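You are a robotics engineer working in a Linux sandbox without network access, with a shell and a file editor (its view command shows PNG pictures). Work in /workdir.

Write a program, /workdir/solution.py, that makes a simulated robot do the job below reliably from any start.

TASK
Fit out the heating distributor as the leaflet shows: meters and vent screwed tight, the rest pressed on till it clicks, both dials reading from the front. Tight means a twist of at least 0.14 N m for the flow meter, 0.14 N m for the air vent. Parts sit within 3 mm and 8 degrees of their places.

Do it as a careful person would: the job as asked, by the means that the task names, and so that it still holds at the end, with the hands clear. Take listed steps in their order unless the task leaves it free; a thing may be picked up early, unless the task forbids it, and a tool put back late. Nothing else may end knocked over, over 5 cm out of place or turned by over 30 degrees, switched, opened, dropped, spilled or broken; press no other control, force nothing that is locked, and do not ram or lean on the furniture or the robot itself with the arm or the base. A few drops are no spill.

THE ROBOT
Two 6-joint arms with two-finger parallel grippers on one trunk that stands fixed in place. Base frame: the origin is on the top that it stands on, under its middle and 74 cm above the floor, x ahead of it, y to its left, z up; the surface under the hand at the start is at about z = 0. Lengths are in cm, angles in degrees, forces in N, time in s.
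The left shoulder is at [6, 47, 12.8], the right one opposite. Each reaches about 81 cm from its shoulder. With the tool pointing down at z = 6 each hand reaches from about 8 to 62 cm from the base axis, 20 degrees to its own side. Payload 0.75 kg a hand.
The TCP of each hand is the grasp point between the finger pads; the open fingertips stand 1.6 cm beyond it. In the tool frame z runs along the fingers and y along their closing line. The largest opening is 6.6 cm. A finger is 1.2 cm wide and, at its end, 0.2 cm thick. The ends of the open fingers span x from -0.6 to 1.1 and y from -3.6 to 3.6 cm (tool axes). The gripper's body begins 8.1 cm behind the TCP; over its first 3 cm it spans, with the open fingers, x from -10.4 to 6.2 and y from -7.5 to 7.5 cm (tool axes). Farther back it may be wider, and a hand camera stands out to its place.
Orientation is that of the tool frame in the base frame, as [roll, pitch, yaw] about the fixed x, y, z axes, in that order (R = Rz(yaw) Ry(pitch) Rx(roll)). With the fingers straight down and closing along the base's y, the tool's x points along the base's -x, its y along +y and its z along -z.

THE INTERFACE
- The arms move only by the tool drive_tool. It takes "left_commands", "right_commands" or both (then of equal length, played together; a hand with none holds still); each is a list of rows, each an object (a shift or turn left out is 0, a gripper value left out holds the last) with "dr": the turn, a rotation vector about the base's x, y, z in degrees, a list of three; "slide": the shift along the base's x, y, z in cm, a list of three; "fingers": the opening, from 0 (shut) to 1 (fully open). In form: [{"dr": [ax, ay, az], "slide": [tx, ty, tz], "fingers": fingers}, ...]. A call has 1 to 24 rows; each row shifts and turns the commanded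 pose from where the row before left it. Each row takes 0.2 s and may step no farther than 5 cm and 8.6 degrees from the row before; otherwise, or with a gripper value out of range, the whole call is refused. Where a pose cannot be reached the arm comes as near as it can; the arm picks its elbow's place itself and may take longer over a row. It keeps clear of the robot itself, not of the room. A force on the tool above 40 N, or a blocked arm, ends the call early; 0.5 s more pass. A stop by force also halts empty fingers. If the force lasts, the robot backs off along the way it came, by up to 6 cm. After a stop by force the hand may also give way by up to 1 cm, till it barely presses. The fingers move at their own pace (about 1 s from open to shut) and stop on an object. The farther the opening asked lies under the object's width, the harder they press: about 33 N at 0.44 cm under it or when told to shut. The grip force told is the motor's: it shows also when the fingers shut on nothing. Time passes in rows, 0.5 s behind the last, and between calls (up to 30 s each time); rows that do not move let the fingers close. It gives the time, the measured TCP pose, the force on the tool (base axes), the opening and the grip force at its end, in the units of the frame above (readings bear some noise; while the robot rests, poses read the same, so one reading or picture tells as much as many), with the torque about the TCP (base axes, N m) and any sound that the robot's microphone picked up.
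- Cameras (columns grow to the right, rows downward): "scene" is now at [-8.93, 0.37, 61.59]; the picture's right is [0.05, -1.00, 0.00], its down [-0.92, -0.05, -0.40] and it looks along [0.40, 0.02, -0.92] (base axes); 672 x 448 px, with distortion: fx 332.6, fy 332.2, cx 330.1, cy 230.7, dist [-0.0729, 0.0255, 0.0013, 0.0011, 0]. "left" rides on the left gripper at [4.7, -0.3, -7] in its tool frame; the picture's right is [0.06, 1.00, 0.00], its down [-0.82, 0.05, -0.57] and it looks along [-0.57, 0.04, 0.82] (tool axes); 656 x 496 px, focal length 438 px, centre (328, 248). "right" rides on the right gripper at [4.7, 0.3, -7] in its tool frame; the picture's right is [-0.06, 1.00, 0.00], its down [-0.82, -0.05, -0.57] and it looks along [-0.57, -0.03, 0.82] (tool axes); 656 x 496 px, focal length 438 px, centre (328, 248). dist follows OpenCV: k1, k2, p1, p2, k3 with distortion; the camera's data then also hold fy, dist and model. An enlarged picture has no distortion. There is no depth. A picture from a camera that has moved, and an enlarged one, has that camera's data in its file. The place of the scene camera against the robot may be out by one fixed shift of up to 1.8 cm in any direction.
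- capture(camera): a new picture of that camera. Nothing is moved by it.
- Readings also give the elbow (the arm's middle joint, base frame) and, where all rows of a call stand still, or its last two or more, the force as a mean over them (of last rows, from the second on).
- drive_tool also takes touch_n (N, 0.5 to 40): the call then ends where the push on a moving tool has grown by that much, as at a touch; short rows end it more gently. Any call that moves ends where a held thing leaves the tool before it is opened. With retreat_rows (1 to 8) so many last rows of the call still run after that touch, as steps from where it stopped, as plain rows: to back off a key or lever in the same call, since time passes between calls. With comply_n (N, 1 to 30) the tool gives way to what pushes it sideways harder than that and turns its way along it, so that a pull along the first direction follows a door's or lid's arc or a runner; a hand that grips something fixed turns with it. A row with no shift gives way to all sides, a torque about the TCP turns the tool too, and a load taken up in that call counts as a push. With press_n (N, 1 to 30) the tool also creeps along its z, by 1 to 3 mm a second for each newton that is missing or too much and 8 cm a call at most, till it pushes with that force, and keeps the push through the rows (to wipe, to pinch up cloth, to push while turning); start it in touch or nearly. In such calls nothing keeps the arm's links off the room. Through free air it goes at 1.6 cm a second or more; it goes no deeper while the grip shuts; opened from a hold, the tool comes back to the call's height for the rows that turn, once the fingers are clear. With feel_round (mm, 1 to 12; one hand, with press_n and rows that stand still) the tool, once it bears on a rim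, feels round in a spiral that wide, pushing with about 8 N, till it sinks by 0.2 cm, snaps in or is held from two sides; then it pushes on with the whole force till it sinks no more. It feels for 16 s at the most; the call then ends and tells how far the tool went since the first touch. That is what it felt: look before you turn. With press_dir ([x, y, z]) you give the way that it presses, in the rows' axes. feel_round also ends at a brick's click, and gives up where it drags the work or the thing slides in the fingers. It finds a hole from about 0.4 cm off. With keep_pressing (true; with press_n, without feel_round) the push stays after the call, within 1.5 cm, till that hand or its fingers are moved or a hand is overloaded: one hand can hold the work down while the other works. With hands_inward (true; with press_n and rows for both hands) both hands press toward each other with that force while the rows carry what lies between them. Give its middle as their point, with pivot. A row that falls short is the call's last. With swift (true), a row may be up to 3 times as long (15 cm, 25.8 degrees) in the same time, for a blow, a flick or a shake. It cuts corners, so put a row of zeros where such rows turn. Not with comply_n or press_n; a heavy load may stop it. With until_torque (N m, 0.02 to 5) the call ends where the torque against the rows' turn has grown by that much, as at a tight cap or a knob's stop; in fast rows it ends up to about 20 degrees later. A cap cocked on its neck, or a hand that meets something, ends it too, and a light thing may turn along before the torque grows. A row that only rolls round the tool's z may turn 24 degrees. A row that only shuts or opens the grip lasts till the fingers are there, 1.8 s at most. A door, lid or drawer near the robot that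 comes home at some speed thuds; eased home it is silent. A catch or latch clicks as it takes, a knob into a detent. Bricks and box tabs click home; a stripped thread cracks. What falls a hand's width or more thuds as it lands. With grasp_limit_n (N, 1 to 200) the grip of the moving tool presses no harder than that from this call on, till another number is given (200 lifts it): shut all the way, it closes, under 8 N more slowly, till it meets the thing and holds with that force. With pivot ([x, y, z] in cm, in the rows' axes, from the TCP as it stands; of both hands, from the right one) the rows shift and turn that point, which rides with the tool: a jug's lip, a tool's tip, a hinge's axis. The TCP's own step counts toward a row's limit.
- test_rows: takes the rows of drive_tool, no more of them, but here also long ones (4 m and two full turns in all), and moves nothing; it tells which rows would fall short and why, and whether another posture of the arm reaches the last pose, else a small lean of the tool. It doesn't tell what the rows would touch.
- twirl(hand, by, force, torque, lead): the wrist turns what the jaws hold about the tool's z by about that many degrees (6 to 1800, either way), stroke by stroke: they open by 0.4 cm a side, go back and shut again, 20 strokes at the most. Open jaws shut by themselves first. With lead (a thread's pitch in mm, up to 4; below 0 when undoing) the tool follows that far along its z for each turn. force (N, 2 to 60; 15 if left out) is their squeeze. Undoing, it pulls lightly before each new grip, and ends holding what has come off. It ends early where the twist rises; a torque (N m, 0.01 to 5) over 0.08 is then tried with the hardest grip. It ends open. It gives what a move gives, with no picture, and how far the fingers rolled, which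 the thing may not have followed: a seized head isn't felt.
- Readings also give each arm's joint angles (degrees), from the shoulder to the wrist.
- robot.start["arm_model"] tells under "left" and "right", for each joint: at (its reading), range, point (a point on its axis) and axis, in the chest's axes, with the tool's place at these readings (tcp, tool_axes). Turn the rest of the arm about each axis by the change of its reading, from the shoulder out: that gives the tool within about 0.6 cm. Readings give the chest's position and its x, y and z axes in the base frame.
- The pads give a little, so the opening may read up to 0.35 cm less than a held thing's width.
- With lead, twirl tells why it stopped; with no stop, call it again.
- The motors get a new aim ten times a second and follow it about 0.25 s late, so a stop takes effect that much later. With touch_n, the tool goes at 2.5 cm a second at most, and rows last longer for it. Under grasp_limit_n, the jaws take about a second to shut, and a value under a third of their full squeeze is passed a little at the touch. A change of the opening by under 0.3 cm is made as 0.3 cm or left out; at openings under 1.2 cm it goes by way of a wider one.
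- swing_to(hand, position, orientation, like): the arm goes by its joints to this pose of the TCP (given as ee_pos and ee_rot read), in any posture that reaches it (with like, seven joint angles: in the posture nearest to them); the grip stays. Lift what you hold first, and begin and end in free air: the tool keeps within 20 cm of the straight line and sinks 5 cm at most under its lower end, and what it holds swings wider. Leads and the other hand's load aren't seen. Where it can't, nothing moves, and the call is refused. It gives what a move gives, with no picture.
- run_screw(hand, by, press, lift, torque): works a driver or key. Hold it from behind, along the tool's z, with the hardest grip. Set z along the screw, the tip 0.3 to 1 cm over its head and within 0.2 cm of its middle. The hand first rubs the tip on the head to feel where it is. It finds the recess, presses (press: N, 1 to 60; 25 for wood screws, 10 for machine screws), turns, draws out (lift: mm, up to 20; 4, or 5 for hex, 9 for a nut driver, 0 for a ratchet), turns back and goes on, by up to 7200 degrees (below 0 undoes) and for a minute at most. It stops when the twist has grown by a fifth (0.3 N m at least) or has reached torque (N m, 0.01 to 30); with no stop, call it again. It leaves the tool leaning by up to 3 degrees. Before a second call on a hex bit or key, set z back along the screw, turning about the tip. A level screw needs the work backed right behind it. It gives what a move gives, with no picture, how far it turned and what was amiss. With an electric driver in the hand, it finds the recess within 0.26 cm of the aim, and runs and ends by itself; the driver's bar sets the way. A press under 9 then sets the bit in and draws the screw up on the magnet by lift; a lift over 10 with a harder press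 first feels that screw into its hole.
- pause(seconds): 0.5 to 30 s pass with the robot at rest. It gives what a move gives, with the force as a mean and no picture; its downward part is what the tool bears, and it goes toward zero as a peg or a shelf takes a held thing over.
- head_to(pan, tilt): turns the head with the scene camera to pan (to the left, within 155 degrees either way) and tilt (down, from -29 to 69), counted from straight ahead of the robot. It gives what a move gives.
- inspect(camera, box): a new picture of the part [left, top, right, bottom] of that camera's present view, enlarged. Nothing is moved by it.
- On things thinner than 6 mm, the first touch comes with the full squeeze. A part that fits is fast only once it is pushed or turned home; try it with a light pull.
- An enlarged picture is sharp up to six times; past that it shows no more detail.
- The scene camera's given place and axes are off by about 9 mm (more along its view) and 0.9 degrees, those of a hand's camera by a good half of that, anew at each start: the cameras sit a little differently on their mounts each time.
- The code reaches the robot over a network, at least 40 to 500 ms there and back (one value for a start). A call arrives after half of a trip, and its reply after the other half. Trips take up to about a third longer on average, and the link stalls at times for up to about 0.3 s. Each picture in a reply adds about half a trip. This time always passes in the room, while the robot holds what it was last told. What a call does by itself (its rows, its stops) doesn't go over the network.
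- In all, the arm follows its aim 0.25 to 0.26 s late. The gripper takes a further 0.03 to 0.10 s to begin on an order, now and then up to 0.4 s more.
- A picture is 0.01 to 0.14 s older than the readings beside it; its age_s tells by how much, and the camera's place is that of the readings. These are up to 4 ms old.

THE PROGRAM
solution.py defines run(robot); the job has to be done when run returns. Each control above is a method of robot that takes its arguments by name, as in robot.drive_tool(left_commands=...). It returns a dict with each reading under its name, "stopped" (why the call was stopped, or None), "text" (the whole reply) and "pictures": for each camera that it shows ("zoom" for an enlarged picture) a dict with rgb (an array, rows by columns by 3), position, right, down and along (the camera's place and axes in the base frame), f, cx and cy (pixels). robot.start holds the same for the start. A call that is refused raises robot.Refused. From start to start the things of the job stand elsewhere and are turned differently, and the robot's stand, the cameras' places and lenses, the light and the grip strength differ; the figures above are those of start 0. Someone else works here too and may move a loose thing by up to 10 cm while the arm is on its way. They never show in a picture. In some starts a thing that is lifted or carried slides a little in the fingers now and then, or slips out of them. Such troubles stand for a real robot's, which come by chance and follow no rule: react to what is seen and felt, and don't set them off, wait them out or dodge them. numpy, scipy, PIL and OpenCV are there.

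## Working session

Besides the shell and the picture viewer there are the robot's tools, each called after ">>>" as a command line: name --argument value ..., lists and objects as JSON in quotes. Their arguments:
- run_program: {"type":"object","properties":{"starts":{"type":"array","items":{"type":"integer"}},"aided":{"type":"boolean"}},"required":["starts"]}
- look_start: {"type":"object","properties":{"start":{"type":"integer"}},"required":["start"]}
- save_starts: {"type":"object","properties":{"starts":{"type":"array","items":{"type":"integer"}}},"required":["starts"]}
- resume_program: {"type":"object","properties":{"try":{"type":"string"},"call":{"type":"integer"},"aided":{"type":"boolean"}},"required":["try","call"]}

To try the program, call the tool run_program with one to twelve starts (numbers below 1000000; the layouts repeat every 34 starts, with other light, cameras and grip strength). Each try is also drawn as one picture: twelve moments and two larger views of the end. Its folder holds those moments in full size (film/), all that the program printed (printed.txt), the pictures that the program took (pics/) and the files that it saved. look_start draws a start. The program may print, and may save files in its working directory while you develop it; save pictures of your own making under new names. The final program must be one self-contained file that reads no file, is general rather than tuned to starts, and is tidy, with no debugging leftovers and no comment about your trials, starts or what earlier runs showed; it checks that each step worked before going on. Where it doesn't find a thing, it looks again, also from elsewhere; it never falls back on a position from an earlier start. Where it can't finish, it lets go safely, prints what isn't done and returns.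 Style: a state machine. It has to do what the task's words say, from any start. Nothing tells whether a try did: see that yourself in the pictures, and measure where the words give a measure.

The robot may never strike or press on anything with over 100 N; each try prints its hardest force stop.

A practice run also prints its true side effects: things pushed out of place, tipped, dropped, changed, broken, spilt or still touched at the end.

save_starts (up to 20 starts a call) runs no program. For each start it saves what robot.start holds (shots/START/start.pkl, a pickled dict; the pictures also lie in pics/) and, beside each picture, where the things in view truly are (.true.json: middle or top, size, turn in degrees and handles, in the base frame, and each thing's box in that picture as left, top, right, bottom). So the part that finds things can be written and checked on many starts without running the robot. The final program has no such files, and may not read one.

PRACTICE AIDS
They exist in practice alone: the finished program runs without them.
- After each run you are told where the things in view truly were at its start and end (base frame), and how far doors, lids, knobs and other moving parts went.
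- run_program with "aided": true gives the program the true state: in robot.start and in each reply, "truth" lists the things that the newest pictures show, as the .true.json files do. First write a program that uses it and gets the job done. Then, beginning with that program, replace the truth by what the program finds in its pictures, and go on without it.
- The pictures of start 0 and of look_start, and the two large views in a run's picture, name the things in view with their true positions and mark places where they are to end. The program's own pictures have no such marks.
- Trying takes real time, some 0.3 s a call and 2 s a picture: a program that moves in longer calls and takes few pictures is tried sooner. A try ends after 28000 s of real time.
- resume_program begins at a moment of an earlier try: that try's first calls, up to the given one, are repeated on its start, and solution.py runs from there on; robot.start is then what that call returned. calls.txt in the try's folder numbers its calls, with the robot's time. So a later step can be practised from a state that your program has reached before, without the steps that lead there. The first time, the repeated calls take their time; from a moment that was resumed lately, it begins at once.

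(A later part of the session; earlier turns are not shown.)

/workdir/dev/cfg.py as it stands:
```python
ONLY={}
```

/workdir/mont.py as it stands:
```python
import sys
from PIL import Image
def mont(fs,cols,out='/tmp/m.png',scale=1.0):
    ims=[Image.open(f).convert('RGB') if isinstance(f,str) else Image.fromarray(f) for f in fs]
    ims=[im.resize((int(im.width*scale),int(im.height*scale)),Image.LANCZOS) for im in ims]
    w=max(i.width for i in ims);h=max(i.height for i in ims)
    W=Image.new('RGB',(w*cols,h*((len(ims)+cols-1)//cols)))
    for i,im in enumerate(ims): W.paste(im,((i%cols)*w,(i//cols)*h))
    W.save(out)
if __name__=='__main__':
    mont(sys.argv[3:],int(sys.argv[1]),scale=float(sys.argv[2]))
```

```bash
cd /workdir && ./S 28 103 | tail -60; grep -l PYERR runs/028_*/log.txt; ls runs/028_start103 | head -30; ls runs/028_start103 | wc -l
```

```text
 #879 drive_tool heard: snap
SEARCH #882 t1492 ('actuator head', 3) left sb0.0
 survey scene [0, 0, 0, 0, 0, 1, 1] missing [0, 0, 0, 0, 1, 0, 0]
SEARCH #936 t1572 ('actuator head', 3) left sb5.0
 survey scene [0, 0, 0, 0, 1, 1, 1] missing [0, 0, 0, 0, 0, 0, 0]
APPROACH #945 t1578 ('actuator head', 3) left sb5.0 at [19.95 -18.53 3.41] tilt 99 cost 5.3 right slant 39 elbow 1
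 spot #947 False sup 0.44 agr 0.93 shr 0.95 n1 moved [0. 0. 0.] 0 tilt 99 TRUE [0.02 0.12 -0.21] tilt 90 yaw -152.0 z [0.8, 5.6]
LOST #947 t1588 ('actuator head', 3) right sb5.0
 survey scene [0, 0, 0, 0, 1, 1, 1] missing [0, 0, 0, 0, 0, 0, 0]
APPROACH #957 t1595 ('actuator head', 3) right sb5.7 at [19.96 -18.54 3.4] tilt 99 cost 5.3 right slant 39 elbow 1
 spot #959 False sup 0.43 agr 0.93 shr 0.97 n1 moved [0. 0. 0.] 0 tilt 99 TRUE [0.01 0.13 -0.2] tilt 90 yaw -152.0 z [0.8, 5.6]
LOST #959 t1605 ('actuator head', 3) right sb5.7
 survey scene [0, 0, 0, 0, 0, 1, 1] missing [0, 0, 0, 0, 1, 0, 0]
SEARCH #969 t1611 ('actuator head', 3) right sb6.4
 survey scene [0, 0, 0, 0, 0, 1, 1] missing [0, 0, 0, 0, 1, 0, 0]
SEARCH #1022 t1692 ('actuator head', 3) left sb11.4
 survey scene [0, 0, 0, 0, 1, 1, 1] missing [0, 0, 0, 0, 0, 0, 0]
APPROACH #1031 t1698 ('actuator head', 3) left sb11.4 at [19.96 -18.54 3.4] tilt 99 cost 5.3 right slant 39 elbow 
 spot #1033 False sup 0.39 agr 0.86 shr 0.98 n1 moved [0. 0. 0.] 0 tilt 99 TRUE [0.01 0.13 -0.2] tilt 90 yaw -152.0 z [0.8, 5.6]
LOST #1033 t1708 ('actuator head', 3) right sb11.4
 survey scene [0, 0, 0, 0, 1, 1, 1] missing [0, 0, 0, 0, 0, 0, 0]
APPROACH #1043 t1715 ('actuator head', 3) right sb12.1 at [19.95 -18.53 3.41] tilt 99 cost 5.3 right slant 39 elbo
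 spot #1045 False sup 0.41 agr 0.85 shr 0.94 n1 moved [0. 0. 0.] 0 tilt 99 TRUE [0.02 0.13 -0.21] tilt 90 yaw -152.0 z [0.8, 5.6]
LOST #1045 t1724 ('actuator head', 3) right sb12.1
 survey scene [0, 0, 0, 0, 0, 1, 1] missing [0, 0, 0, 0, 1, 0, 0]
SEARCH #1055 t1731 ('actuator head', 3) right sb12.8
 survey scene [0, 0, 0, 0, 0, 1, 1] missing [0, 0, 0, 0, 1, 0, 0]
SEARCH #1108 t1811 ('actuator head', 3) left sb17.8
 survey scene [0, 0, 0, 0, 1, 1, 1] missing [0, 0, 0, 0, 0, 0, 0]
APPROACH #1117 t1817 ('actuator head', 3) left sb17.8 at [19.96 -18.53 3.39] tilt 99 cost 5.3 right slant 39 elbow
 spot #1119 False sup 0.39 agr 0.85 shr 0.91 n1 moved [0. 0. 0.] 0 tilt 99 TRUE [0.01 0.13 -0.19] tilt 90 yaw -152.0 z [0.8, 5.6]
LOST #1119 t1827 ('actuator head', 3) right sb17.8
 survey scene [0, 0, 0, 0, 1, 1, 1] missing [0, 0, 0, 0, 0, 0, 0]
APPROACH #1129 t1834 ('actuator head', 3) right sb18.5 at [19.95 -18.53 3.41] tilt 99 cost 5.3 right slant 39 elbo
 spot #1131 False sup 0.44 agr 0.93 shr 0.95 n1 moved [0. 0. 0.] 0 tilt 99 TRUE [0.02 0.13 -0.21] tilt 90 yaw -152.0 z [0.8, 5.6]
LOST #1131 t1844 ('actuator head', 3) right sb18.5
 survey scene [0, 0, 0, 0, 0, 1, 1] missing [0, 0, 0, 0, 1, 0, 0]
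SEARCH #1141 t1850 ('actuator head', 3) right sb19.2
 survey scene [0, 0, 0, 0, 0, 1, 1] missing [0, 0, 0, 0, 1, 0, 0]
APPROACH #1194 t1930 ('red dial', 0) left sb0.0 at [31.91 -25.55 2.88] tilt 0 cost 5.5 right slant 0 elbow 119
CARRY #1206 t1947 ('red dial', 0) right sb0.0
SET_DOWN #1208 t1951 ('red dial', 0) right sb0.0 at [11.96 -0.13 4.07] tilt 1 cost 5.3 right slant 1 elbow 83
APPROACH #1213 t1957 ('red dial', 0) right sb0.6 at [11.85 0.13 1.54] tilt 0 cost 3.0 left slant 0 elbow 85
 survey left [0, 0, 0, 0, 1, 1, 1] missing [0, 0, 0, 0, 0, 0, 0]
CARRY #1223 t1976 ('red dial', 0) left sb0.6
PERCH #1225 t1981 ('red dial', 0) left sb0.6 at [35.45 17.82 13.01] tilt 0 cost 2.7 left slant 2 elbow 94
FACE #1235 t1990 ('red dial', 0) left sb0.6
PRESS #1244 t2003 ('red dial', 0) left sb0.6
 #1245 drive_tool heard: snap
APPROACH #1248 t2007 ('blue dial', 0) left sb0.0 at [36.8 -18.72 3.1] tilt 0 cost 5.9 right slant 0 elbow 99
CARRY #1258 t2023 ('blue dial', 0) right sb0.0
SET_DOWN #1260 t2027 ('blue dial', 0) right sb0.0 at [11.98 0.01 4.13] tilt 0 cost 5.6 right slant 1 elbow 84
APPROACH #1265 t2033 ('blue dial', 0) right sb0.6 at [11.93 0.03 1.52] tilt 0 cost 3.4 left slant 0 elbow 84
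CARRY #1276 t2053 ('blue dial', 0) left sb0.6
PERCH #1279 t2060 ('blue dial', 0) left sb0.6 at [28.25 18.03 13.14] tilt 0 cost 3.1 left slant 2 elbow 106
FACE #1288 t2070 ('blue dial', 0) left sb0.6
PRESS #1296 t2082 ('blue dial', 0) left sb0.6
 #1297 drive_tool heard: snap
FINISH #1300 t2086 ('blue dial', 0) left sb0.0
END #1301 t2091 mem270 [-3.03 0.81 -0.52 5.11 -2.73 1.54 0.14 -0.03 -0.56 -1.8 1.35 4.06 0.11 -0.46 0.54 -0.22 0.15 0.09 -0
calls.txt
d0037_hold.pkl
d0039_hold.pkl
d0042_hold.pkl
d0047_hold.pkl
d0112_hold.pkl
d0114_hold.pkl
d0118_hold.pkl
d0124_hold.pkl
d0190_hold.pkl
d0192_hold.pkl
d0195_hold.pkl
d0200_hold.pkl
d0260_hold.pkl
d0262_hold.pkl
d0266_hold.pkl
d0269_hold.pkl
d0329_hold.pkl
d0331_hold.pkl
d0334_hold.pkl
d0339_hold.pkl
d0416_hold.pkl
d0418_hold.pkl
d0421_hold.pkl
d0425_hold.pkl
d0468_hold.pkl
d0543_hold.pkl
d0659_hold.pkl
d0663_hold.pkl
d0669_hold.pkl
270
```

```bash
cd /workdir && cat src/g_world.py
```

```text
# ----------------------------------------------------------------- the world

# How far a part may be from where it is thought to be, as shifts and turns.
ROUGHLY, NEARLY = [0.6, 0.6, 0.2, 6, 6, 6], [0.2, 0.2, 0.12, 3, 3, 3]
SEATED, COCKED = [0.15, 0.15, 0.3, 4, 4, 4], [0.3, 0.3, 0.8, 10, 10, 4]


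@dataclass(eq=False)
class Part:
    kind: Kind
    pose: np.ndarray        # in the base frame; on a seat, in the distributor's frame
    trust: float = 0.0
    seat: int = None
    home: bool = False
    turned: float = 0.0     # how far it has been screwed in
    refused: tuple = ()     # the seats where it didn't click, once for each time
    balked: bool = False    # whether it still sits in the last of them
    tugs: int = 0           # how often it has stuck there when it was to be lifted
    first_x: float = 0.0    # how far ahead it lay when it was first seen


def rise_of(part):
    """How far a seated part is over home."""
    return part.pose[2, 3] - part.kind.seats[part.seat][2]


def sits(part):
    """Whether a part is on its seat, if only cocked, rather than beside it or tipped over."""
    kind = part.kind
    aside = length((place(part.pose, kind.solid.middle) - kind.seats[part.seat])[:2])
    upright = angle(part.pose[:3, 2], Z) < (35 if kind.tread else 14)
    return aside < 0.8 and upright and rise_of(part) < kind.mouth + (0.9 if kind in HOOPS else 0.1)


def tidied(kind, frame):
    """A part's pose with y level. Hoops are the same either way up, and what nearly stands, stands."""
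    axis = frame[:3, 2] * (-1 if kind in HOOPS and frame[2, 2] < 0 else 1)
    tilt = angle(axis, Z)
    tilt = 0 if tilt < 3 else 180 if tilt > 177 else tilt
    return pose(place(frame, kind.solid.middle)) @ about(2, bearing(axis)) @ about(1, tilt) @ pose(-kind.solid.middle)


class World:
    """Where things are, as far as the cameras have told."""

    def __init__(self, calibration):
        self.calibration = calibration
        self.parts = []
        self.gone = []          # parts that weren't found again
        self.blanks = []        # kinds and places where a near look found nothing
        self.shunned = []       # tool poses at which something went wrong
        self.leaflet = self.distributor = self.bench = self.ground = None

    def find_sites(self, view):
        """Finds the bench and the distributor in a scene view, and tells whether both are there."""
        balance(view, pose((32, 0, 0)), [])
        bench, bench_score = find_site(view, BENCH_MARKS, np.arange(-30, 31, 1.5))
        balance(view, bench, [])
        distributor, score = find_site(view, DISTRIBUTOR_MARKS, np.arange(0, 360, 3))
        if bench_score < 0.08 or score < 0.4:
            return False
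        self.calibration.set_site(BENCH, bench, 2)
        self.calibration.set_site(DISTRIBUTOR, distributor, 2)
        found = self.learn_sites(view)
        self.find_leaflet(view)
        return found

    def learn_sites(self, view):
        """Fits the distributor and the bench in a view, and tells whether both were recognised."""
        fits = [self.calibration.see(view, DISTRIBUTOR),
                self.calibration.see(view, BENCH, [Body(DISTRIBUTOR, self.calibration.site(DISTRIBUTOR))])]
        self.distributor, self.bench = self.calibration.site(DISTRIBUTOR), self.calibration.site(BENCH)
        self.ground = Terrain([Body(block, self.bench) for block in BENCH.blocks])
        return all(fits)

    def find_leaflet(self, view):
        guess, _ = find_site(view, LEAFLET_MARKS, [bearing(self.bench[:3, 0])])
        prior = certainty([0.4, 0.4, 0.01, 0.05, 0.05, 0.1])
        self.leaflet = view.locate(LEAFLET_EDGES, guess, prior, self.occluders()).pose

    def seat(self, kind, index):
        return self.distributor @ pose(kind.seats[index])

    def seat_at(self, kind, frame):
        """The seat on whose axis a part at this pose is, and how far over home; else None and no end."""
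        offsets = place(inverse(self.distributor), frame[:3, 3]) - kind.seats
        index = int(length(offsets[:, :2]).argmin())
        return (index, offsets[index, 2]) if length(offsets[index, :2]) < 0.8 else (None, np.inf)

    def pose_of(self, part):
        return part.pose if part.seat is None else self.distributor @ part.pose

    def middle_of(self, part):
        return place(self.pose_of(part), part.kind.solid.middle)

    def grasp_frame(self, part):
        """The pose to grasp a part at: square on its seat, or else no lower than on the ground."""
        if part.seat is not None:
            return self.seat(part.kind, part.seat) @ pose(Z * np.clip(rise_of(part), 0, part.kind.entry))
        holes = place(self.bench, np.reshape(part.kind.holes, (-1, 3)))
        if np.any(length(holes - part.pose[:3, 3]) < 0.9):
            return part.pose
        sunk = -self.ground.headroom(place(part.pose, part.kind.solid.skin(0.5)), -0.4)
        return shifted(part.pose, Z * np.clip(sunk, 0, 0.25))

    def loose(self, kind):
        return [part for part in self.parts if part.kind is kind and part.seat is None]

    def seated(self, kind, index):
        return next((part for part in self.parts if part.kind is kind and part.seat == index), None)

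    def is_home(self, kind, index):
        return any(part.home for part in self.parts if part.kind is kind and part.seat == index)

    def is_ready(self, kind, index):
        return kind not in RESTS_ON or self.is_home(RESTS_ON[kind], index)

    def is_astray(self, part):
        """Whether a part sits where it has just failed to click, or on one that has come loose."""
        sits = part.seat is not None and not part.home
        return sits and (part.balked or not self.is_ready(part.kind, part.seat))

    def mismatch(self, part, index):
        """How unlikely a loose part is to click in a seat.

        The heads look alike, but each clicks on one valve only. They are tried in the order in which they lay.
        """
        if part.kind is not ACTUATOR:
            return 0
        before = sum(other.first_x > part.first_x for other in self.loose(ACTUATOR))
        turn_of_seat = sum(not self.seated(ACTUATOR, other) for other in range(index))
        return 30 * abs(before - turn_of_seat) + 120 * part.refused.count(index)

    def urgency(self, part):
        """A part that lies near the seats gets harder to reach as they fill."""
        seats = place(self.distributor, part.kind.seats)
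        return 8 * ramp(length((seats - self.middle_of(part))[:, :2]).min(), 14, 10)

    def neighbours(self, part, reach):
        """The loose parts round this one, the nearest first."""
        apart = {other: length(self.middle_of(other) - self.middle_of(part))
                 for other in self.parts if other.seat is None and other is not part}
        return sorted((other for other in apart if apart[other] < reach), key=apart.get)

    def bodies_of(self, parts, but=()):
        return [Body(part.kind.solid, self.pose_of(part)) for part in parts if part not in but]

    def fixtures(self):
        return [Body(DISTRIBUTOR, self.distributor), *(Body(block, self.distributor) for block in DISTRIBUTOR_FEET),
                *(Body(block, np.eye(4)) for block in STANDS)]

    def bodies(self, but=()):
        """Everything that stands on the bench and the table."""
        return [*self.fixtures(), Body(LEAFLET, self.leaflet), *self.bodies_of(self.parts, but)]

    def terrain(self, but=()):
        return Terrain([*self.fixtures(), Body(POST, np.eye(4)), *(Body(step, self.leaflet) for step in LEAFLET_STEPS),
                        *(Body(block, self.bench) for block in BENCH.blocks), *self.bodies_of(self.parts, but)])

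    def occluders(self, but=()):
        return [Body(DISTRIBUTOR, self.distributor), *(Body(block, self.bench) for block in BENCH.blocks),
                *self.bodies_of(self.parts, but)]

    def prepare(self, view):
        """Balances a view's colours and learns where the distributor is now, if that shows."""
        balance(view, self.bench, self.bodies())
        self.calibration.loosen(DISTRIBUTOR, 0.12)
        fit = self.calibration.see(view, DISTRIBUTOR, self.bodies_of(self.parts))
        if fit:
            self.distributor = self.calibration.site(DISTRIBUTOR) if view.source[0] == "scene" else fit.pose
        return fit

    def track(self, view, part, frame, spread, axes=np.eye(3), pivot=None):
        """Fits a part near a pose. It may have shifted along the axes and turned about the pivot, or its middle."""
        others, solid = self.occluders([part]), part.kind.solid
        pivot = place(frame, solid.middle) if pivot is None else pivot
        fit = view.locate(solid, frame, certainty(spread, axes, pivot - frame[:3, 3]), others)
        return judged(view, part.kind, fit, others, in_front=True)

    def spot(self, view, part, spread, afresh=False):
        """Looks for a part near its place and takes over what is seen; `afresh`, however it may be turned."""
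        frame = self.pose_of(part)
        found = [self.track(view, part, frame, spread)]
        if afresh and part.seat is None:
            fresh = sight(view, part.kind, self.middle_of(part), self.bench, self.ground, self.bodies([part]))
            if fresh:
                fresh = self.track(view, part, fresh.pose, NEARLY)
                found.append(fresh._replace(evidence=0.85 * fresh.evidence))
        elif afresh and not (recognisable(found[0]) and found[0].support > 0.6):
            tilts = [np.eye(4), *(pose(0.5 * Z) @ about(2, way) @ about(1, 22) for way in range(0, 360, 72))]
            found += [self.track(view, part, frame @ tilt, COCKED) for tilt in tilts]
        best = max(filter(recognisable, found), key=merit, default=None)
        if best:
            part.pose, part.trust = inverse(self.distributor) @ best.pose, quality(best) + 0.3
            if part.seat is None or not sits(part):
                part.pose, part.seat, part.balked = tidied(part.kind, best.pose), None, False
        return best is not None

    def spot_held(self, view, part, tool, grasp, slack):
        """The pose of a part in the fingers, or None. It may have slid by about `slack` cm, or swung."""
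        def seen(spread, swing=0, slide=0):
            frame = tool @ pose(Z) @ about(1, swing) @ pose(-Z) @ inverse(grasp) @ pose(Z * slide)
            return self.track(view, part, frame, [spread, 0.04, spread, 1, min(18 * spread, 9), 1],
                              tool[:3, :3], place(tool, Z))

        def likeness(sighting):
            return sighting.support + 0.2 * (sighting.agreement + sighting.share)

        def is_plain(sighting):
            return recognisable(sighting) or sighting.support > 0.55 and sighting.share > 0.2

        best = seen(slack)
        if best.support < 0.68:
            others = [seen(0.7, swing=swing) for swing in (0, 14, -14, 30, -30)]
            others += [seen(0.7, slide=slide) for slide in (1.6, -1.6, -3.2) if abs(slide) < part.kind.height - 3]
            if not any(map(is_plain, (best, *others))):
                others = [seen(1.0, swing=swing) for swing in range(45, 316, 18)]
            other = max(others, key=likeness)
            best = other if likeness(other) > likeness(best) + 0.05 else best
        return best.pose if is_plain(best) else None

    def forget(self, part):
        self.parts.remove(part)
        self.gone.append(part)
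        self.blanks.append((part.kind, self.middle_of(part)))

    def is_gone(self, view, part):
        """Whether the part's place shows clearly, and without it."""
        fit = Fit(self.pose_of(part), 1.0, 0, None)
        sighting = judged(view, part.kind, fit, self.occluders([part]), in_front=True)
        return sighting.share > 0.6 and sighting.agreement < 0.35

    def missing(self, kind):
        return len(kind.seats) - sum(part.kind is kind for part in self.parts)

    def check_neighbours(self, view, part):
        """Brings the loose parts round this one up to date, and notices ones that were hidden."""
        for other in self.neighbours(part, 12):
            if not self.spot(view, other, ROUGHLY) and self.is_gone(view, other):
                self.forget(other)
        self.fill_in(view)

    def admit(self, part):
        """Takes in a part that has been seen, unless near looks have shown that place to be empty."""
        middle = self.middle_of(part)
        part.trust -= 0.3 * sum(kind is part.kind and length(point - middle) < 1.5 for kind, point in self.blanks)
        if part.trust > 1.15:
            self.parts.append(part)
            former = next((old for old in reversed(self.gone) if old.kind is part.kind), None)
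            part.first_x, part.refused = (former.first_x, former.refused) if former else (middle[0], ())
            part.balked = part.seat in part.refused
            self.gone = [old for old in self.gone if old is not former]

    def check_seats(self, view):
        """Notices parts that have fallen into seats, or that were given up there too soon."""
        for kind, index in {(part.kind, index) for part in self.gone for index in range(len(part.kind.seats))}:
            if self.missing(kind) > 0 and self.is_ready(kind, index) and not self.seated(kind, index):
                sighting = self.track(view, Part(kind, None), self.seat(kind, index) @ pose(0.3 * Z), SEATED)
                if believable(sighting) and sighting.agreement > 0.6:
                    self.admit(Part(kind, inverse(self.distributor) @ sighting.pose, quality(sighting) + 0.2, index))

    def fill_in(self, view):
        """Looks for the parts that are missing, leaving the known ones as they are."""
        self.check_seats(view)
        for found in find_parts(view, [kind for kind in KINDS if self.missing(kind) > 0],
                                self.bench, self.ground, self.bodies()):
            if self.missing(found.kind) > 0 and not self.twin_of(found):
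                self.admit(Part(found.kind, tidied(found.kind, found.pose), quality(found)))

    def twin_of(self, sighting):
        middle = place(sighting.pose, sighting.kind.solid.middle)
        return next((part for part in self.loose(sighting.kind) if length(self.middle_of(part) - middle) < 2), None)

    def survey(self, view):
        """Brings all the loose parts up to date with a view of the whole table."""
        loose, fresh = [part for part in self.parts if part.seat is None], []
        self.check_seats(view)
        for found in find_parts(view, KINDS, self.bench, self.ground, self.bodies(loose)):
            twin = self.twin_of(found)
            if twin in loose:
                loose.remove(twin)
                if twin.trust < quality(found) + 0.1 or not self.spot(view, twin, NEARLY):
                    twin.pose, twin.trust = tidied(found.kind, found.pose), quality(found)
            else:
                fresh.append(Part(found.kind, tidied(found.kind, found.pose), quality(found)))
        for part in loose:
            if self.is_gone(view, part):
                self.parts.remove(part)
                self.gone.append(part)
        for part in fresh:
            self.admit(part)
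        for kind in KINDS:
            for part in sorted(self.loose(kind), key=lambda part: part.trust)[:max(-self.missing(kind), 0)]:
                self.parts.remove(part)
```

```bash
cd /workdir && cat src/f_finding.py; ls runs/028_start103 | grep -E '094[0-9]|095[0-9]'
```

```text
# ------------------------------------------------------------- finding things

BOARD_COLOUR, TABLE_COLOUR = np.array([150, 128, 102]), np.array([190, 154, 106])
PLAN_CELL, STAMP_CELL, EDGE_WEIGHT = 0.4, 0.25, 4.5
PLAN = grid(np.arange(-8, 72, PLAN_CELL), np.arange(-66, 66, PLAN_CELL))

Sighting = namedtuple("Sighting", "kind pose support agreement share evidence")


def plan_at(height):
    return np.dstack([PLAN, np.full(PLAN.shape[:2], height)])


def paints_of(colours):
    """How much each colour looks like each paint, from 0 to 1."""
    r, g, b = np.moveaxis(np.log(np.maximum(colours, 0) + 12), -1, 0)
    warmth = g - b
    redness = r - g - 0.04 - 0.5 * warmth
    red = ramp(redness, 0.15, 0.35) * ramp(warmth, 0.6, 0.45)
    blue = ramp(warmth, -0.12, -0.25)
    plain = ramp(warmth, 0.18, 0.08) * (1 - blue) * (1 - red)
    black = ramp(g, 4.5, 4.2) * ramp(warmth, 0.35, 0.2) * (1 - blue) * (1 - red)
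    return {"red": red, "blue": blue, "black": black,
            "orange": ramp(redness, 0.06, 0.14) * ramp(warmth, 0.35, 0.5),
            "brass": ramp(warmth, 0.42, 0.55) * ramp(redness, 0.15, 0.08),
            "white": plain * ramp(g, 4.0, 4.7),
            "grey": plain * ramp(g, 3.5, 3.9) * ramp(g, 5.8, 5.4),
            "shaded": 0.3 + 0.7 * np.maximum(plain, black) - 2 * ramp(warmth, -0.2, -0.35),
            "clear": 0.3 + 0.7 * np.maximum(np.maximum(plain, black), red)}


def balance(view, bench, others):
    """Takes out the picture's brightness and colour cast, going by the board and the table."""
    points = view.at_height(grid(*(np.linspace(4, n - 5, 45) for n in view.size)), BOARD_TOP)
    local = place(inverse(bench), points)[..., :2]
    seen = view.bare(points, others) & np.all((local > TABLE_LOW) & (local < TABLE_HIGH), -1)
    board = np.all(np.abs(local) < BOARD_HALF, -1)
    if np.sum(seen & board) > 150:
        seen &= board
    if seen.sum() > 20:
        ratios = view.sample(points) / np.where(board[..., None], BOARD_COLOUR, TABLE_COLOUR)
        ratios = np.log(ratios[seen] + 0.01)
        view.gain *= np.exp(np.median(ratios - ratios[:, 1:2], 0) + np.percentile(ratios[:, 1], 60))


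def find_site(view, marks, yaws):
    """Where on the table a pattern of painted marks fits best, and how well."""
    maps = {(point[2], paint): None for point, paint, _ in marks}
    for height, paint in maps:
        shown = paints_of(view.sample(plan_at(height)))[paint]
        maps[height, paint] = np.pad(cv2.GaussianBlur(shown, (0, 0), 0.8), 120)
    best, (rows, columns) = (0, None), PLAN.shape[:2]
    for yaw in yaws:
        score = np.zeros((rows, columns), np.float32)
        for point, paint, weight in marks:
            i, j = np.round(place(about(2, yaw), point)[:2] / PLAN_CELL).astype(int) + 120
            score += weight * maps[point[2], paint][i:i + rows, j:j + columns]
        if score.max() > best[0]:
            best = score.max(), pose((*PLAN.reshape(-1, 2)[score.argmax()], 0)) @ about(2, yaw)
    return best[1], best[0] / sum(max(weight, 0) for _, _, weight in marks)


def paints_seen(kind, eye, points):
    """The paint and the distance of a part on each line of sight, in the part's own frame; no paint beside it."""
    met = kind.solid.meet(eye, unit(points.reshape(-1, 3) - eye)).reshape(*points.shape[:-1], -1)
    return np.where(np.isfinite(met.min(-1)), kind.solid.paints[met.argmin(-1)], ""), met.min(-1)


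@functools.cache
def stamp_of(kind, slant):
    """A part's paints, a rim round them and the grain of its edges, its axis at this slant to the line of sight."""
    count = 2 * int((kind.solid.size + 0.5) / STAMP_CELL)
    steps = np.arange(-count, count + 1) * STAMP_CELL / 2
    to_part = pose(kind.solid.middle) @ about(1, -slant)
    eye = place(to_part, -40 * Z)
    seen, _ = paints_seen(kind, eye, place(to_part, np.pad(grid(steps, steps), ((0, 0), (0, 0), (0, 1)))))
    rim = cv2.dilate((seen != "").astype(np.uint8), np.ones((7, 7))) > (seen != "")
    points, tangents = kind.solid.edges(eye)
    bare = kind.solid.depth(eye, unit(points - eye)) > length(points - eye) - 0.25
    points, runs = place(inverse(to_part), points[bare]), tangents[bare] @ to_part[:3, :2]
    cells = np.round(points[:, :2] / (1 + points[:, 2:] / 40) / (STAMP_CELL / 2)).astype(int) + count
    edges = np.zeros(seen.shape, complex)
    np.add.at(edges, tuple(cells.T), -EDGE_WEIGHT * (runs @ [1, 1j]) ** 2 / (length(runs) + 0.05))
    layers = np.dstack([*(seen == paint for paint in np.unique(kind.solid.paints)), rim, edges.real, edges.imag])
    return cv2.GaussianBlur(layers.astype(np.float32), (0, 0), 1.0)


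@functools.cache
def resting_axes(kind):
    """Directions that a resting part's axis may have, and how likely each is."""
    found = [(about(2, heading) @ about(1, tilt), weight) for tilts, weight in zip(kind.tilts, (1, 0.9))
             for tilt in tilts
             for heading in np.linspace(0, 360, max(1, round(30 * np.sin(np.radians(tilt)))), endpoint=False)]
    return np.array([frame[:3, 2] for frame, _ in found]), np.array([weight for _, weight in found])


def blobs(view, kinds, bench, others):
    """Places where a kind's telling paint shows, with the kind."""
    if not kinds:
        return
    points = plan_at(2.5)
    local = place(inverse(bench), points)[..., :2]
    wanted = np.all((local > TABLE_LOW + [0, 2]) & (local < TABLE_HIGH - [4, 2]), -1)
    wanted &= length(points - view.eye) < min(view.focal / 8.5, view.eye[2] / 0.45)
    wanted[wanted] = view.bare(points[wanted], others)
    shown = paints_of(view.sample(points))
    wanted = cv2.erode(wanted.astype(np.float32), np.ones((3, 3)))
    for kind in kinds:
        paint, width = shown[kind.paint] * wanted, 0.75 * kind.radius / PLAN_CELL
        near, far = (cv2.GaussianBlur(paint, (0, 0), sigma) for sigma in (width, 2.5 * width))
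        area = (near - far) * 12 * (width * PLAN_CELL) ** 2
        peaks = (area > kind.area) & (area == cv2.dilate(area, np.ones((7, 7))))
        found = list(points[peaks][np.argsort(-area[peaks])][:16])
        for hole in kind.holes:
            point = view.at_height(view.pixels(place(bench, hole + kind.solid.middle)), 2.5)
            if wanted.ravel()[length(points - point).argmin()] and all(length(point - other) > 1.5 for other in found):
                found.append(point)
        yield from ((kind, point) for point in found)


def likely_poses(view, kind, point, others):
    """Poses of a part near a point whose paints and edges match the picture's; their depth is still open."""
    count = int((kind.solid.size + 0.5) / STAMP_CELL)
    points, axes = view.across(point, count * STAMP_CELL + 2, STAMP_CELL)
    colours = view.sample(view.across(point, count * STAMP_CELL + 2, STAMP_CELL / 2)[0])
    shown = paints_of(colours)
    paints = np.dstack([*(2 * shown[paint] - 1 for paint in np.unique(kind.solid.paints)), -0.6 * shown[kind.paint]])
    in_sight = view.shows(points.reshape(-1, 3), others).reshape(*points.shape[:2], 1)
    layers = np.dstack([cv2.pyrDown(paints) * view.bare(points, others)[..., None],
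                        cv2.pyrDown(grain_of(np.log(colours + 25)) * np.float32([-1, 1])) * in_sight])
    directions, weights = resting_axes(kind)
    size, stamps = 2 * count + 1, []
    for direction in directions @ axes:
        matrix = cv2.getRotationMatrix2D((2.0 * count,) * 2, float(bearing(direction)), 0.5) - [0, 0, count]
        stamps.append(cv2.warpAffine(stamp_of(kind, 6 * round(angle(direction, Z) / 6)), matrix, (size, size)))
        stamps[-1][..., -2:] = stamps[-1][..., -2:] @ about(2, -2 * bearing(direction))[:2, :2]
    windows = np.lib.stride_tricks.sliding_window_view(layers, stamps[0].shape)
    scores = windows.reshape(-1, stamps[0].size) @ np.reshape(stamps, (len(stamps), -1)).T * STAMP_CELL ** 2
    middles = points[count:-count, count:-count].reshape(-1, 3)[scores.argmax(0)]
    scores, found = scores.max(0) * weights, []
    least = max(kind.area, 0.7 * scores.max())
    count, apart = (6, 13) if kind.height < 2 else (3, 25)
    while len(found) < count:
        best = np.argmax(scores if found else scores * (weights == 1))
        if scores[best] > least:
            found.append(along_axis(middles[best], directions[best]) @ pose(-kind.solid.middle))
            scores[angle(directions, directions[best]) < (apart if len(found) > 1 else 10)] = 0
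        elif scores.max() > least:
            weights = np.ones_like(weights)
        else:
            break
    return found


def at_rest(view, kind, frame, bench, ground):
    """A pose slid along the line of sight to where the part lies on the ground or stands in a rack's hole."""
    ray = unit(place(frame, kind.solid.middle) - view.eye)
    down, steps, drops = ray / -ray[2], np.arange(-4, 4, 0.25), []
    for margin in (-0.2, -0.8):
        room = ground.headroom(place(frame, kind.solid.skin(0.5)) + steps[:, None, None] * down, margin)
        landings = (steps + np.minimum(room, 0.25))[:-1][(room[:-1] >= 0) & (room[1:] < 0)]
        drops += [drop for drop in landings if all(abs(drop - other) > 0.4 for other in drops)]
    for hole in kind.holes:
        aside = length(np.cross(place(bench, hole + kind.solid.middle) - view.eye, ray))
        if angle(frame[:3, 2], Z) < 15 and aside < 0.8:
            drops.append(frame[2, 3] - hole[2])
    return [shifted(frame, drop * down) for drop in drops]


def judged(view, kind, fit, others, in_front=False):
    """A fit with how much of the part shows and how well the paints agree.

    Unless it is known to be `in_front` of them, it gets no credit for pixels that other bodies may fill.
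    """
    points, _ = view.across(place(fit.pose, kind.solid.middle), kind.solid.size, 0.2)
    to_part = inverse(fit.pose)
    paints, depths = paints_seen(kind, place(to_part, view.eye), place(to_part, points))
    seen = paints != ""
    whole = seen.sum()
    points[seen] = view.eye + unit(points[seen] - view.eye) * depths[seen, None]
    seen[seen] = view.shows(points[seen], others)
    if not in_front:
        seen[seen] = view.bare(points[seen], [body for body in others if body.solid is not LEAFLET])
    shown = paints_of(view.sample(points))
    agreed = sum(shown[paint][seen & (paints == paint)].sum() for paint in np.unique(kind.solid.paints))
    agreement = agreed / max(seen.sum(), 1)
    evidence = seen.sum() * 0.04 * max(2 * agreement - 1, 0.1) * fit.support
    return Sighting(kind, fit.pose, fit.support, agreement, seen.sum() / max(whole, 1), evidence)


def oddness(kind, frame):
    """How many degrees a part's tilt is from the usual ones."""
    return np.abs(np.subtract(kind.tilts[0], angle(frame[:3, 2], Z))).min()


def quality(sighting):
    odd = np.interp(oddness(sighting.kind, sighting.pose), (4, 12, 90), (0, 0.04, 0.15))
    return sighting.support + sighting.agreement - 0.5 * (1 - sighting.share) - odd


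def believable(sighting):
    return sighting.share > 0.3 and sighting.support > 0.52 and quality(sighting) > 1.25


def recognisable(sighting):
    """Whether a part is there that was expected to be. Clear edges make up for paints in shadow or glare.

    From the side, the white heads take on the colour of the table, so their edges alone will do.
    """
    agreement = max(sighting.agreement, 0.55 * (sighting.kind is ACTUATOR))
    return sighting.share > 0.2 and sighting.support > 0.48 and 2 * sighting.support + agreement > 1.7


def merit(sighting):
    return sighting.evidence * max(quality(sighting) - 0.8, 0.05)


def sight(view, kind, point, bench, ground, others):
    """The best explanation of a blob as a part of this kind."""
    found, coarse = [], max(2.0, 0.22 * view.scale(point))
    for guess in likely_poses(view, kind, point, others):
        prior = certainty([0.5, 0.5, 0.2, *[3 if angle(guess[:3, 2], Z) < 1 else 7] * 3])
        for frame in at_rest(view, kind, guess, bench, ground):
            frame = view.refine(kind.solid, frame, prior, others, widths=coarse * np.array([1, 0.7, 0.45])).pose
            frame = min(at_rest(view, kind, frame, bench, ground), key=lambda rest: abs(rest[2, 3] - frame[2, 3]),
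                        default=frame)
            fit = view.refine(kind.solid, frame, prior, others, widths=(0.35 * coarse + 0.7, 1, 1))
            edge_on = abs(angle(fit.pose[:3, 2], point - view.eye) - 90) < min(25, oddness(kind, fit.pose) / 3)
            level = np.ptp(ground.height(place(fit.pose, kind.solid.skin(0.5)), 0.4)) < 0.1
            if level and oddness(kind, fit.pose) > 12:
                fit = fit._replace(support=0.85 * fit.support)
            if not (kind is RING and edge_on):
                found.append(judged(view, kind, fit, others))
    return max(filter(believable, found), key=merit, default=None)


def find_parts(view, kinds, bench, ground, others):
    """Parts in a view, the plainest first, each accounting for pixels that none before it has."""
    taken, others = [], list(others)
    for group in ((METER, VENT, COLLAR, ACTUATOR, RED_DIAL, BLUE_DIAL), (RING, COLLAR, ACTUATOR)):
        found = [sight(view, kind, point, bench, ground, others)
                 for kind, point in blobs(view, [kind for kind in group if kind in kinds], bench, others)]
        for sighting in sorted(filter(None, found), key=merit, reverse=True):
            if believable(judged(view, sighting.kind, sighting, others)):
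                taken.append(sighting)
                others.append(Body(sighting.kind.solid, sighting.pose))
    return taken


def faced(view, kind, frame, others=()):
    """A dial's pose turned so that y points to the top of its print, or None if that can't be read."""
    bearings, radii = np.arange(0, 360, 2.0), np.arange(0.15, 1.3, 0.05)
    points = place(frame, radii[:, None, None] * about(2, bearings)[:, :3, 0] + Z * kind.height)
    if angle(frame[:3, 2], view.eye - points[0, 0]) > 68 or view.bare(points, others).mean() < 0.93:
        return None
    ink = -np.log(view.sample(points) + 12)
    ink -= np.percentile(ink, 30, axis=1, keepdims=True)
    stroke = np.sum(ink[radii < 0.72].mean(2) * radii[radii < 0.72, None], 0)
    needle = bearings[stroke.argmax()]
    if stroke[np.abs(wrap(bearings - needle)) > 40].max() > 0.75 * stroke.max():
        return None
    numbers = ink[radii > 0.8].mean((0, 2)) * (np.abs(wrap(bearings - needle)) > 30)
    phase = np.degrees(np.angle(np.sum(numbers * np.exp(6j * np.radians(bearings - needle))))) / 6
    return frame @ about(2, needle + phase - NEEDLE) if abs(phase) < 15 else None


d0947_spot.pkl
d0959_spot.pkl
v0945.jpg
v0947.jpg
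v0957.jpg
v0959.jpg
```

```bash
cd /workdir && cat dev/rb.py; cat dev/hook.py
```

```text
from lib import *
import re
from PIL import Image
BYNAME={k.name:k for k in KINDS}
def undump(f):
    d=pickle.load(open(f,'rb')); v=View({'rgb':d['rgb'],'f':d['f'],'cx':d['c'][0]+0.5,'cy':d['c'][1]+0.5},d['camera'],(d['name'],None)); v.gain=d['gain']
    if d['name']!='scene': v.riders=finger_bodies(inverse(d['mount']),d['opening'])
    W=World(None); W.distributor,W.bench,W.leaflet=d['sites']; W.ground=Terrain([Body(b,W.bench) for b in BENCH.blocks]); part=None
    for n,p,t,seat,home,me in d['parts']:
        W.parts.append(Part(BYNAME[n],p,t,seat,home)); part=W.parts[-1] if me else part
    return W,v,part,d
def rebuild(run,s,n,opening=5.1):
    """view of call n, with the world of the nearest dump"""
    D='/workdir/runs/%03d_start%d/'%(run,s); f=min(glob.glob(D+'d*.pkl'),key=lambda f:abs(int(f.split('/')[-1][1:5])-n)); W=undump(f)[0]
    txt=open(D+'log.txt').read(); state=np.array(txt[txt.rindex('END #'):].split('[')[1].split(']')[0].split(),float)
    cal=Calibration(pickle.load(open('/workdir/shots/%d/start.pkl'%s,'rb'))); cal.state=state
    calls=[int(l.split()[0]) for l in open(D+'calls.txt') if l.split()[-1] in('capture','inspect')]; pics=sorted([p for p in glob.glob(D+'pics/*.png') if '/000_' not in p],key=lambda p:int(p.split('/')[-1].split('_')[0])); assert len(calls)==len(pics),(len(calls),len(pics))
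    pf=pics[calls.index(n)]; hand=pf.split('_')[-1][:-4]; j=json.load(open(pf[:-3]+'json')); j['rgb']=np.array(Image.open(pf).convert('RGB'))
    v=cal.view(j,hand,joints_for(hand,camera_pose(j)@inverse(cal.nominal[hand])),opening); balance(v,W.bench,W.bodies()); return W,v


# ======== dev hook
import os, sys, time, traceback, resource
np.set_printoptions(precision=2, suppress=True, linewidth=200)
LOG = open('log.txt', 'w')
def log(*a): print(*a, file=LOG, flush=True)
class Spy:
    def __init__(s, r): s.r = r; s.start = r.start; s.Refused = r.Refused; s.n = 0; s.t = 0; s.truth = r.start.get('truth'); s.last = r.start; s.said = ''
    def __getattr__(s, name):
        def call(**k):
            x = getattr(s.r, name)(**k); s.n += 1; s.t = x.get('time_s', s.t); s.truth = x.get('truth', s.truth)
            if 'left_width' in x: s.last = x
            extra = [l for l in x['text'].split('\n') if l.strip() and not l.startswith(('left_', 'right_', 'time_s', 'chest', 'head pan', 'stops so far', 'left joints', 'right joints'))]
            extra = [l for l in extra if 'joints allow a turn' not in l]
            if extra and (name == 'drive_tool' or x.get('heard')): log('  #%d' % s.n, name, '|'.join(extra)[:300])
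            return x
        return call
J = [None]
def rel_truth(kind, p):
    R = J[0].robot
    if not R.truth: return ''
    D = [t for t in R.truth if t['name'] == 'heating distributor'][0]; G = J[0].calibration.site(DISTRIBUTOR) @ inverse(pose([*D['centre'][:2], 0]) @ about(2, D['yaw']))
    L = [t for t in R.truth if t['name'] == kind.name and length(place(G, t['centre']) - p) < 2]
    return ' TRUE %s tilt %s yaw %s z %s' % (place(G, L[0]['centre']) - p, L[0]['tilt'], L[0]['yaw'], L[0]['foot_top_z']) if L else ''
def draw(v, solid, T, img, col, others=()):
    P, _ = v.open_edges(solid, T, others)
    for u in v.pixels(place(T, P))[::2]: cv2.circle(img, (int(u[0] * 16), int(u[1] * 16)), 10, col, -1, cv2.LINE_AA, 4)
def snap(view, tag):
    W = J[0].world; img = np.clip(view.rgb / max(1, view.gain[1]) if view.source[0] == 'scene' else view.rgb, 0, 255).astype(np.uint8)
    if view.source[0] == 'scene':
        for p in W.parts: draw(view, p.kind.solid, W.pose_of(p), img, (0, 255, 0))
    else:
        p = J[0].part
        if p: draw(view, p.kind.solid, W.pose_of(p), img, (0, 255, 0), W.occluders([p]))
    cv2.putText(img, '%d %s' % (J[0].robot.n, tag), (5, 22), 0, 0.7, (255, 255, 0), 2); cv2.imwrite('v%04d.jpg' % J[0].robot.n, img[..., ::-1], [cv2.IMWRITE_JPEG_QUALITY, 80])
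def wrap_(cls, name, after=None, before=None):
    f = getattr(cls, name)
    @functools.wraps(f)
    def g(self, *a, **k):
        c = before(self, *a, **k) if before else None
        r = f(self, *a, **k)
        if after: after(self, r, c, *a, **k)
        return r
    setattr(cls, name, g)
def head(name):
    def b(j, *a):
        p = j.part; s = j.stance
        log('%s #%d t%.0f cpu%.0f' % (name.upper(), j.robot.n, j.robot.t, time.process_time()), j.task and (j.task[0].name, j.task[1]), j.arm.hand, 'sb%.1f' % j.setbacks[j.task],
            *(['at', j.world.middle_of(p), 'tilt %.0f' % angle(j.world.pose_of(p)[:3, 2], Z), 'cost %.1f' % s.cost, s.hand, 'slant %.0f' % angle(s.tool[:3, 2], -Z), 'open %.1f' % s.opening, 'elbow %.0f' % joints_for(s.hand, s.tool)[2]] if p and s and s.tool is not None and p in j.world.parts and name in ('approach', 'pick', 'perch', 'set_down', 'press_on_top') else []))
    return b
for n in 'draw_off get_bearings choose search approach lost pick carry put_away set_down perch press turn screw face recover finish make_room come_away press_on_top'.split():
    if hasattr(Job, n): wrap_(Job, n, before=head(n))
LAST = [None]; TRK = []
def a_track(W, r, c, *a, **k): TRK.append(r); LAST[0] = max(TRK, key=lambda s: 2 * s.support + s.agreement)
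wrap_(World, 'track', a_track)
def dump(view, tag, **more):
    import pickle
    j = J[0]; W = j.world
    pickle.dump(dict(rgb=np.clip(view.rgb, 0, 255).astype(np.uint8), f=view.focal, c=view.centre, camera=view.camera, gain=view.gain, name=view.source[0], opening=j.arm.opening, tool=j.arm.tool, mount=j.calibration.mount(j.arm.hand), sites=(W.distributor, W.bench, W.leaflet), parts=[(p.kind.name, p.pose, p.trust, p.seat, p.home, p is j.part) for p in W.parts], **more), open('d%04d_%s.pkl' % (j.robot.n, tag), 'wb'))
def sq(s): return 'sup %.2f agr %.2f shr %.2f n%d' % (s.support, s.agreement, s.share, len(TRK)) if s else '-'
def a_spot(W, r, c, view, part, *a, **k):
    if part is J[0].part:
        f = W.pose_of(part); log('   spot #%d' % J[0].robot.n, r, sq(LAST[0]), 'moved', W.middle_of(part) - c[0], '%.0f' % angle(f[:3, 2], c[1]), 'tilt %.0f' % angle(f[:3, 2], Z), *(['seat', part.pose[:3, 3] - part.kind.seats[part.seat]] if part.seat is not None else []), rel_truth(part.kind, W.middle_of(part))); snap(view, 'spot %s' % r); r or dump(view, 'spot')
wrap_(World, 'spot', a_spot, lambda W, view, part, *a, **k: (W.middle_of(part), W.pose_of(part)[:3, 2], TRK.clear()))
def a_prep(W, r, c, view):
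    d = twist_to(c, W.distributor)
    if r and (length(d[:3]) > 0.15 or r.support < 0.6): log('   D', '%.2f' % r.support, r.count, d)
    if not r and length(J[0].arm.tool[:3, 3] - W.distributor[:3, 3]) < 22 and J[0].arm.tool[2, 3] > 10: log('   D none')
wrap_(World, 'prepare', a_prep, lambda W, view: W.distributor)
def a_surv(W, r, c, view):
    if view.source[0] == 'scene' or len(W.parts) != c: log('   survey', view.source[0], [len(W.loose(k)) for k in ALL], 'missing', [W.missing(k) for k in ALL]); snap(view, 'survey'); view.source[0] == 'scene' and any(W.missing(k) for k in ALL) and dump(view, 'survey')
wrap_(World, 'survey', a_surv, lambda W, *a, **k: len(W.parts)); wrap_(World, 'fill_in', a_surv, lambda W, *a, **k: len(W.parts))
def a_hold(j, r, c, view, slack):
    a, b = inverse(c), inverse(j.grasp); m = j.part.kind.grip.height * Z
    log('   hold #%d' % j.robot.n, r, sq(LAST[0]), 'moved', place(b, m) - place(a, m), 'turn %.1f' % angle(a[:3, 2], b[:3, 2]), 'grip', place(b, m), 'w %.2f' % j.arm.opening, rel_truth(j.part.kind, j.world.middle_of(j.part))); snap(view, 'hold %s' % r); (r and len(TRK) < 2) or dump(view, 'hold', grasp=c)
wrap_(Job, 'check_hold', a_hold, lambda j, *a: (TRK.clear(), j.grasp)[1])
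def armstate(a):
    r = J[0].robot.last; return 'F %s T %s w %.2f/%.0f' % (r[a.hand + '_force'], r[a.hand + '_torque'], a.opening, r[a.hand + '_gripper_force'])
def seatstate(j):
    T = inverse(j.plan.seat) @ j.arm.tool @ inverse(j.grasp); return 'rel %s %s' % (T[:3, 3], np.degrees(T[:2, 2]))
wrap_(Arm, 'glide', lambda a, r, c, *g, **k: k.get('free') is False and log('   down #%d' % J[0].robot.n, twist_to(g[-1], a.tool)[:3], seatstate(J[0]) if J[0].grasp is not None and length(J[0].offset()) < 4 else '', armstate(a)))
wrap_(Arm, 'push', lambda a, r, c, goal, force, point: log('   push', force[2], seatstate(J[0]) if J[0].grasp is not None else twist_to(goal, a.tool), armstate(a)))
wrap_(Arm, 'fingers', lambda a, r, c, o, **k: o == 0 and log('   shut #%d' % J[0].robot.n, 'tool moved', twist_to(c, a.tool)[:3], armstate(a)), lambda a, *x, **k: a.tool)
wrap_(Arm, 'settle', lambda a, r, c, goal, tol, *x, **k: tol < 0.5 and log('   settle', J[0].robot.n - c, twist_to(a.tool, goal)[:3]), lambda *x, **k: J[0].robot.n)
wrap_(Job, 'sweep', lambda j, r, c, frame, grasp, start, end, *a, **k: j.grasp is not None and log('   sweep %.0f>%.0f' % (start, end), 'turned %.0f' % j.part.turned, 'off', twist_to(frame @ about(2, end) @ grasp, j.arm.tool)[:3], armstate(j.arm)))
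wrap_(Job, 'misturn', lambda j, r, c, view: (log('   misturn', r), snap(view, 'misturn %s' % r)))
wrap_(Job, 'pressed', lambda j, r, c, view: j.part.kind in DIALS and j.part.seat is not None and j.misturn(view))
wrap_(Job, 'after', before=lambda j, state, m: log('MISHAP #%d' % j.robot.n, state.__name__, m, *([] if isinstance(m, Mishap) else ['PYERR', traceback.format_exc()])))
LAGS = []
wrap_(Arm, 'follow', lambda a, r, c, path, *x, **k: k.get('free', True) and LAGS.append((a.hand, path[-1], a.joints, c)), lambda a, *x, **k: a.joints)
ALL = KINDS
def run(robot):
    import pickle, glob
    cfg = {}; exec(open('/workdir/dev/cfg.py').read(), globals(), cfg)
    start = next((int(f.split('/')[-2]) for f in glob.glob('/workdir/shots/*/start.pkl') if cfg['ONLY'].get(int(f.split('/')[-2])) and pickle.load(open(f, 'rb'))['pictures']['scene']['f'] == robot.start['pictures']['scene']['f']), None)
    J[0] = job = Job(Spy(robot))
    if start is not None:
        keep = cfg['ONLY'][start]
        for k in ALL:
            for i in range(len(k.seats)):
                if k not in keep and (k, i) not in keep: job.setbacks[k, i] = 99
    try: job.run()
    except Exception: log(traceback.format_exc()); print('CRASH', traceback.format_exc()[-400:])
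    log('END #%d t%.0f cpu%.0f mem%d' % (job.robot.n, job.robot.t, time.process_time(), resource.getrusage(resource.RUSAGE_SELF).ru_maxrss / 1024), job.calibration.state)
    pickle.dump(LAGS, open('lags.pkl', 'wb'))
```

```bash
cd /workdir && python3 mont.py 2 1 runs/028_start103/v0945.jpg runs/028_start103/v0947.jpg runs/028_start103/v0959.jpg runs/028_start103/v1033.jpg && echo ok
```

```text
ok
```

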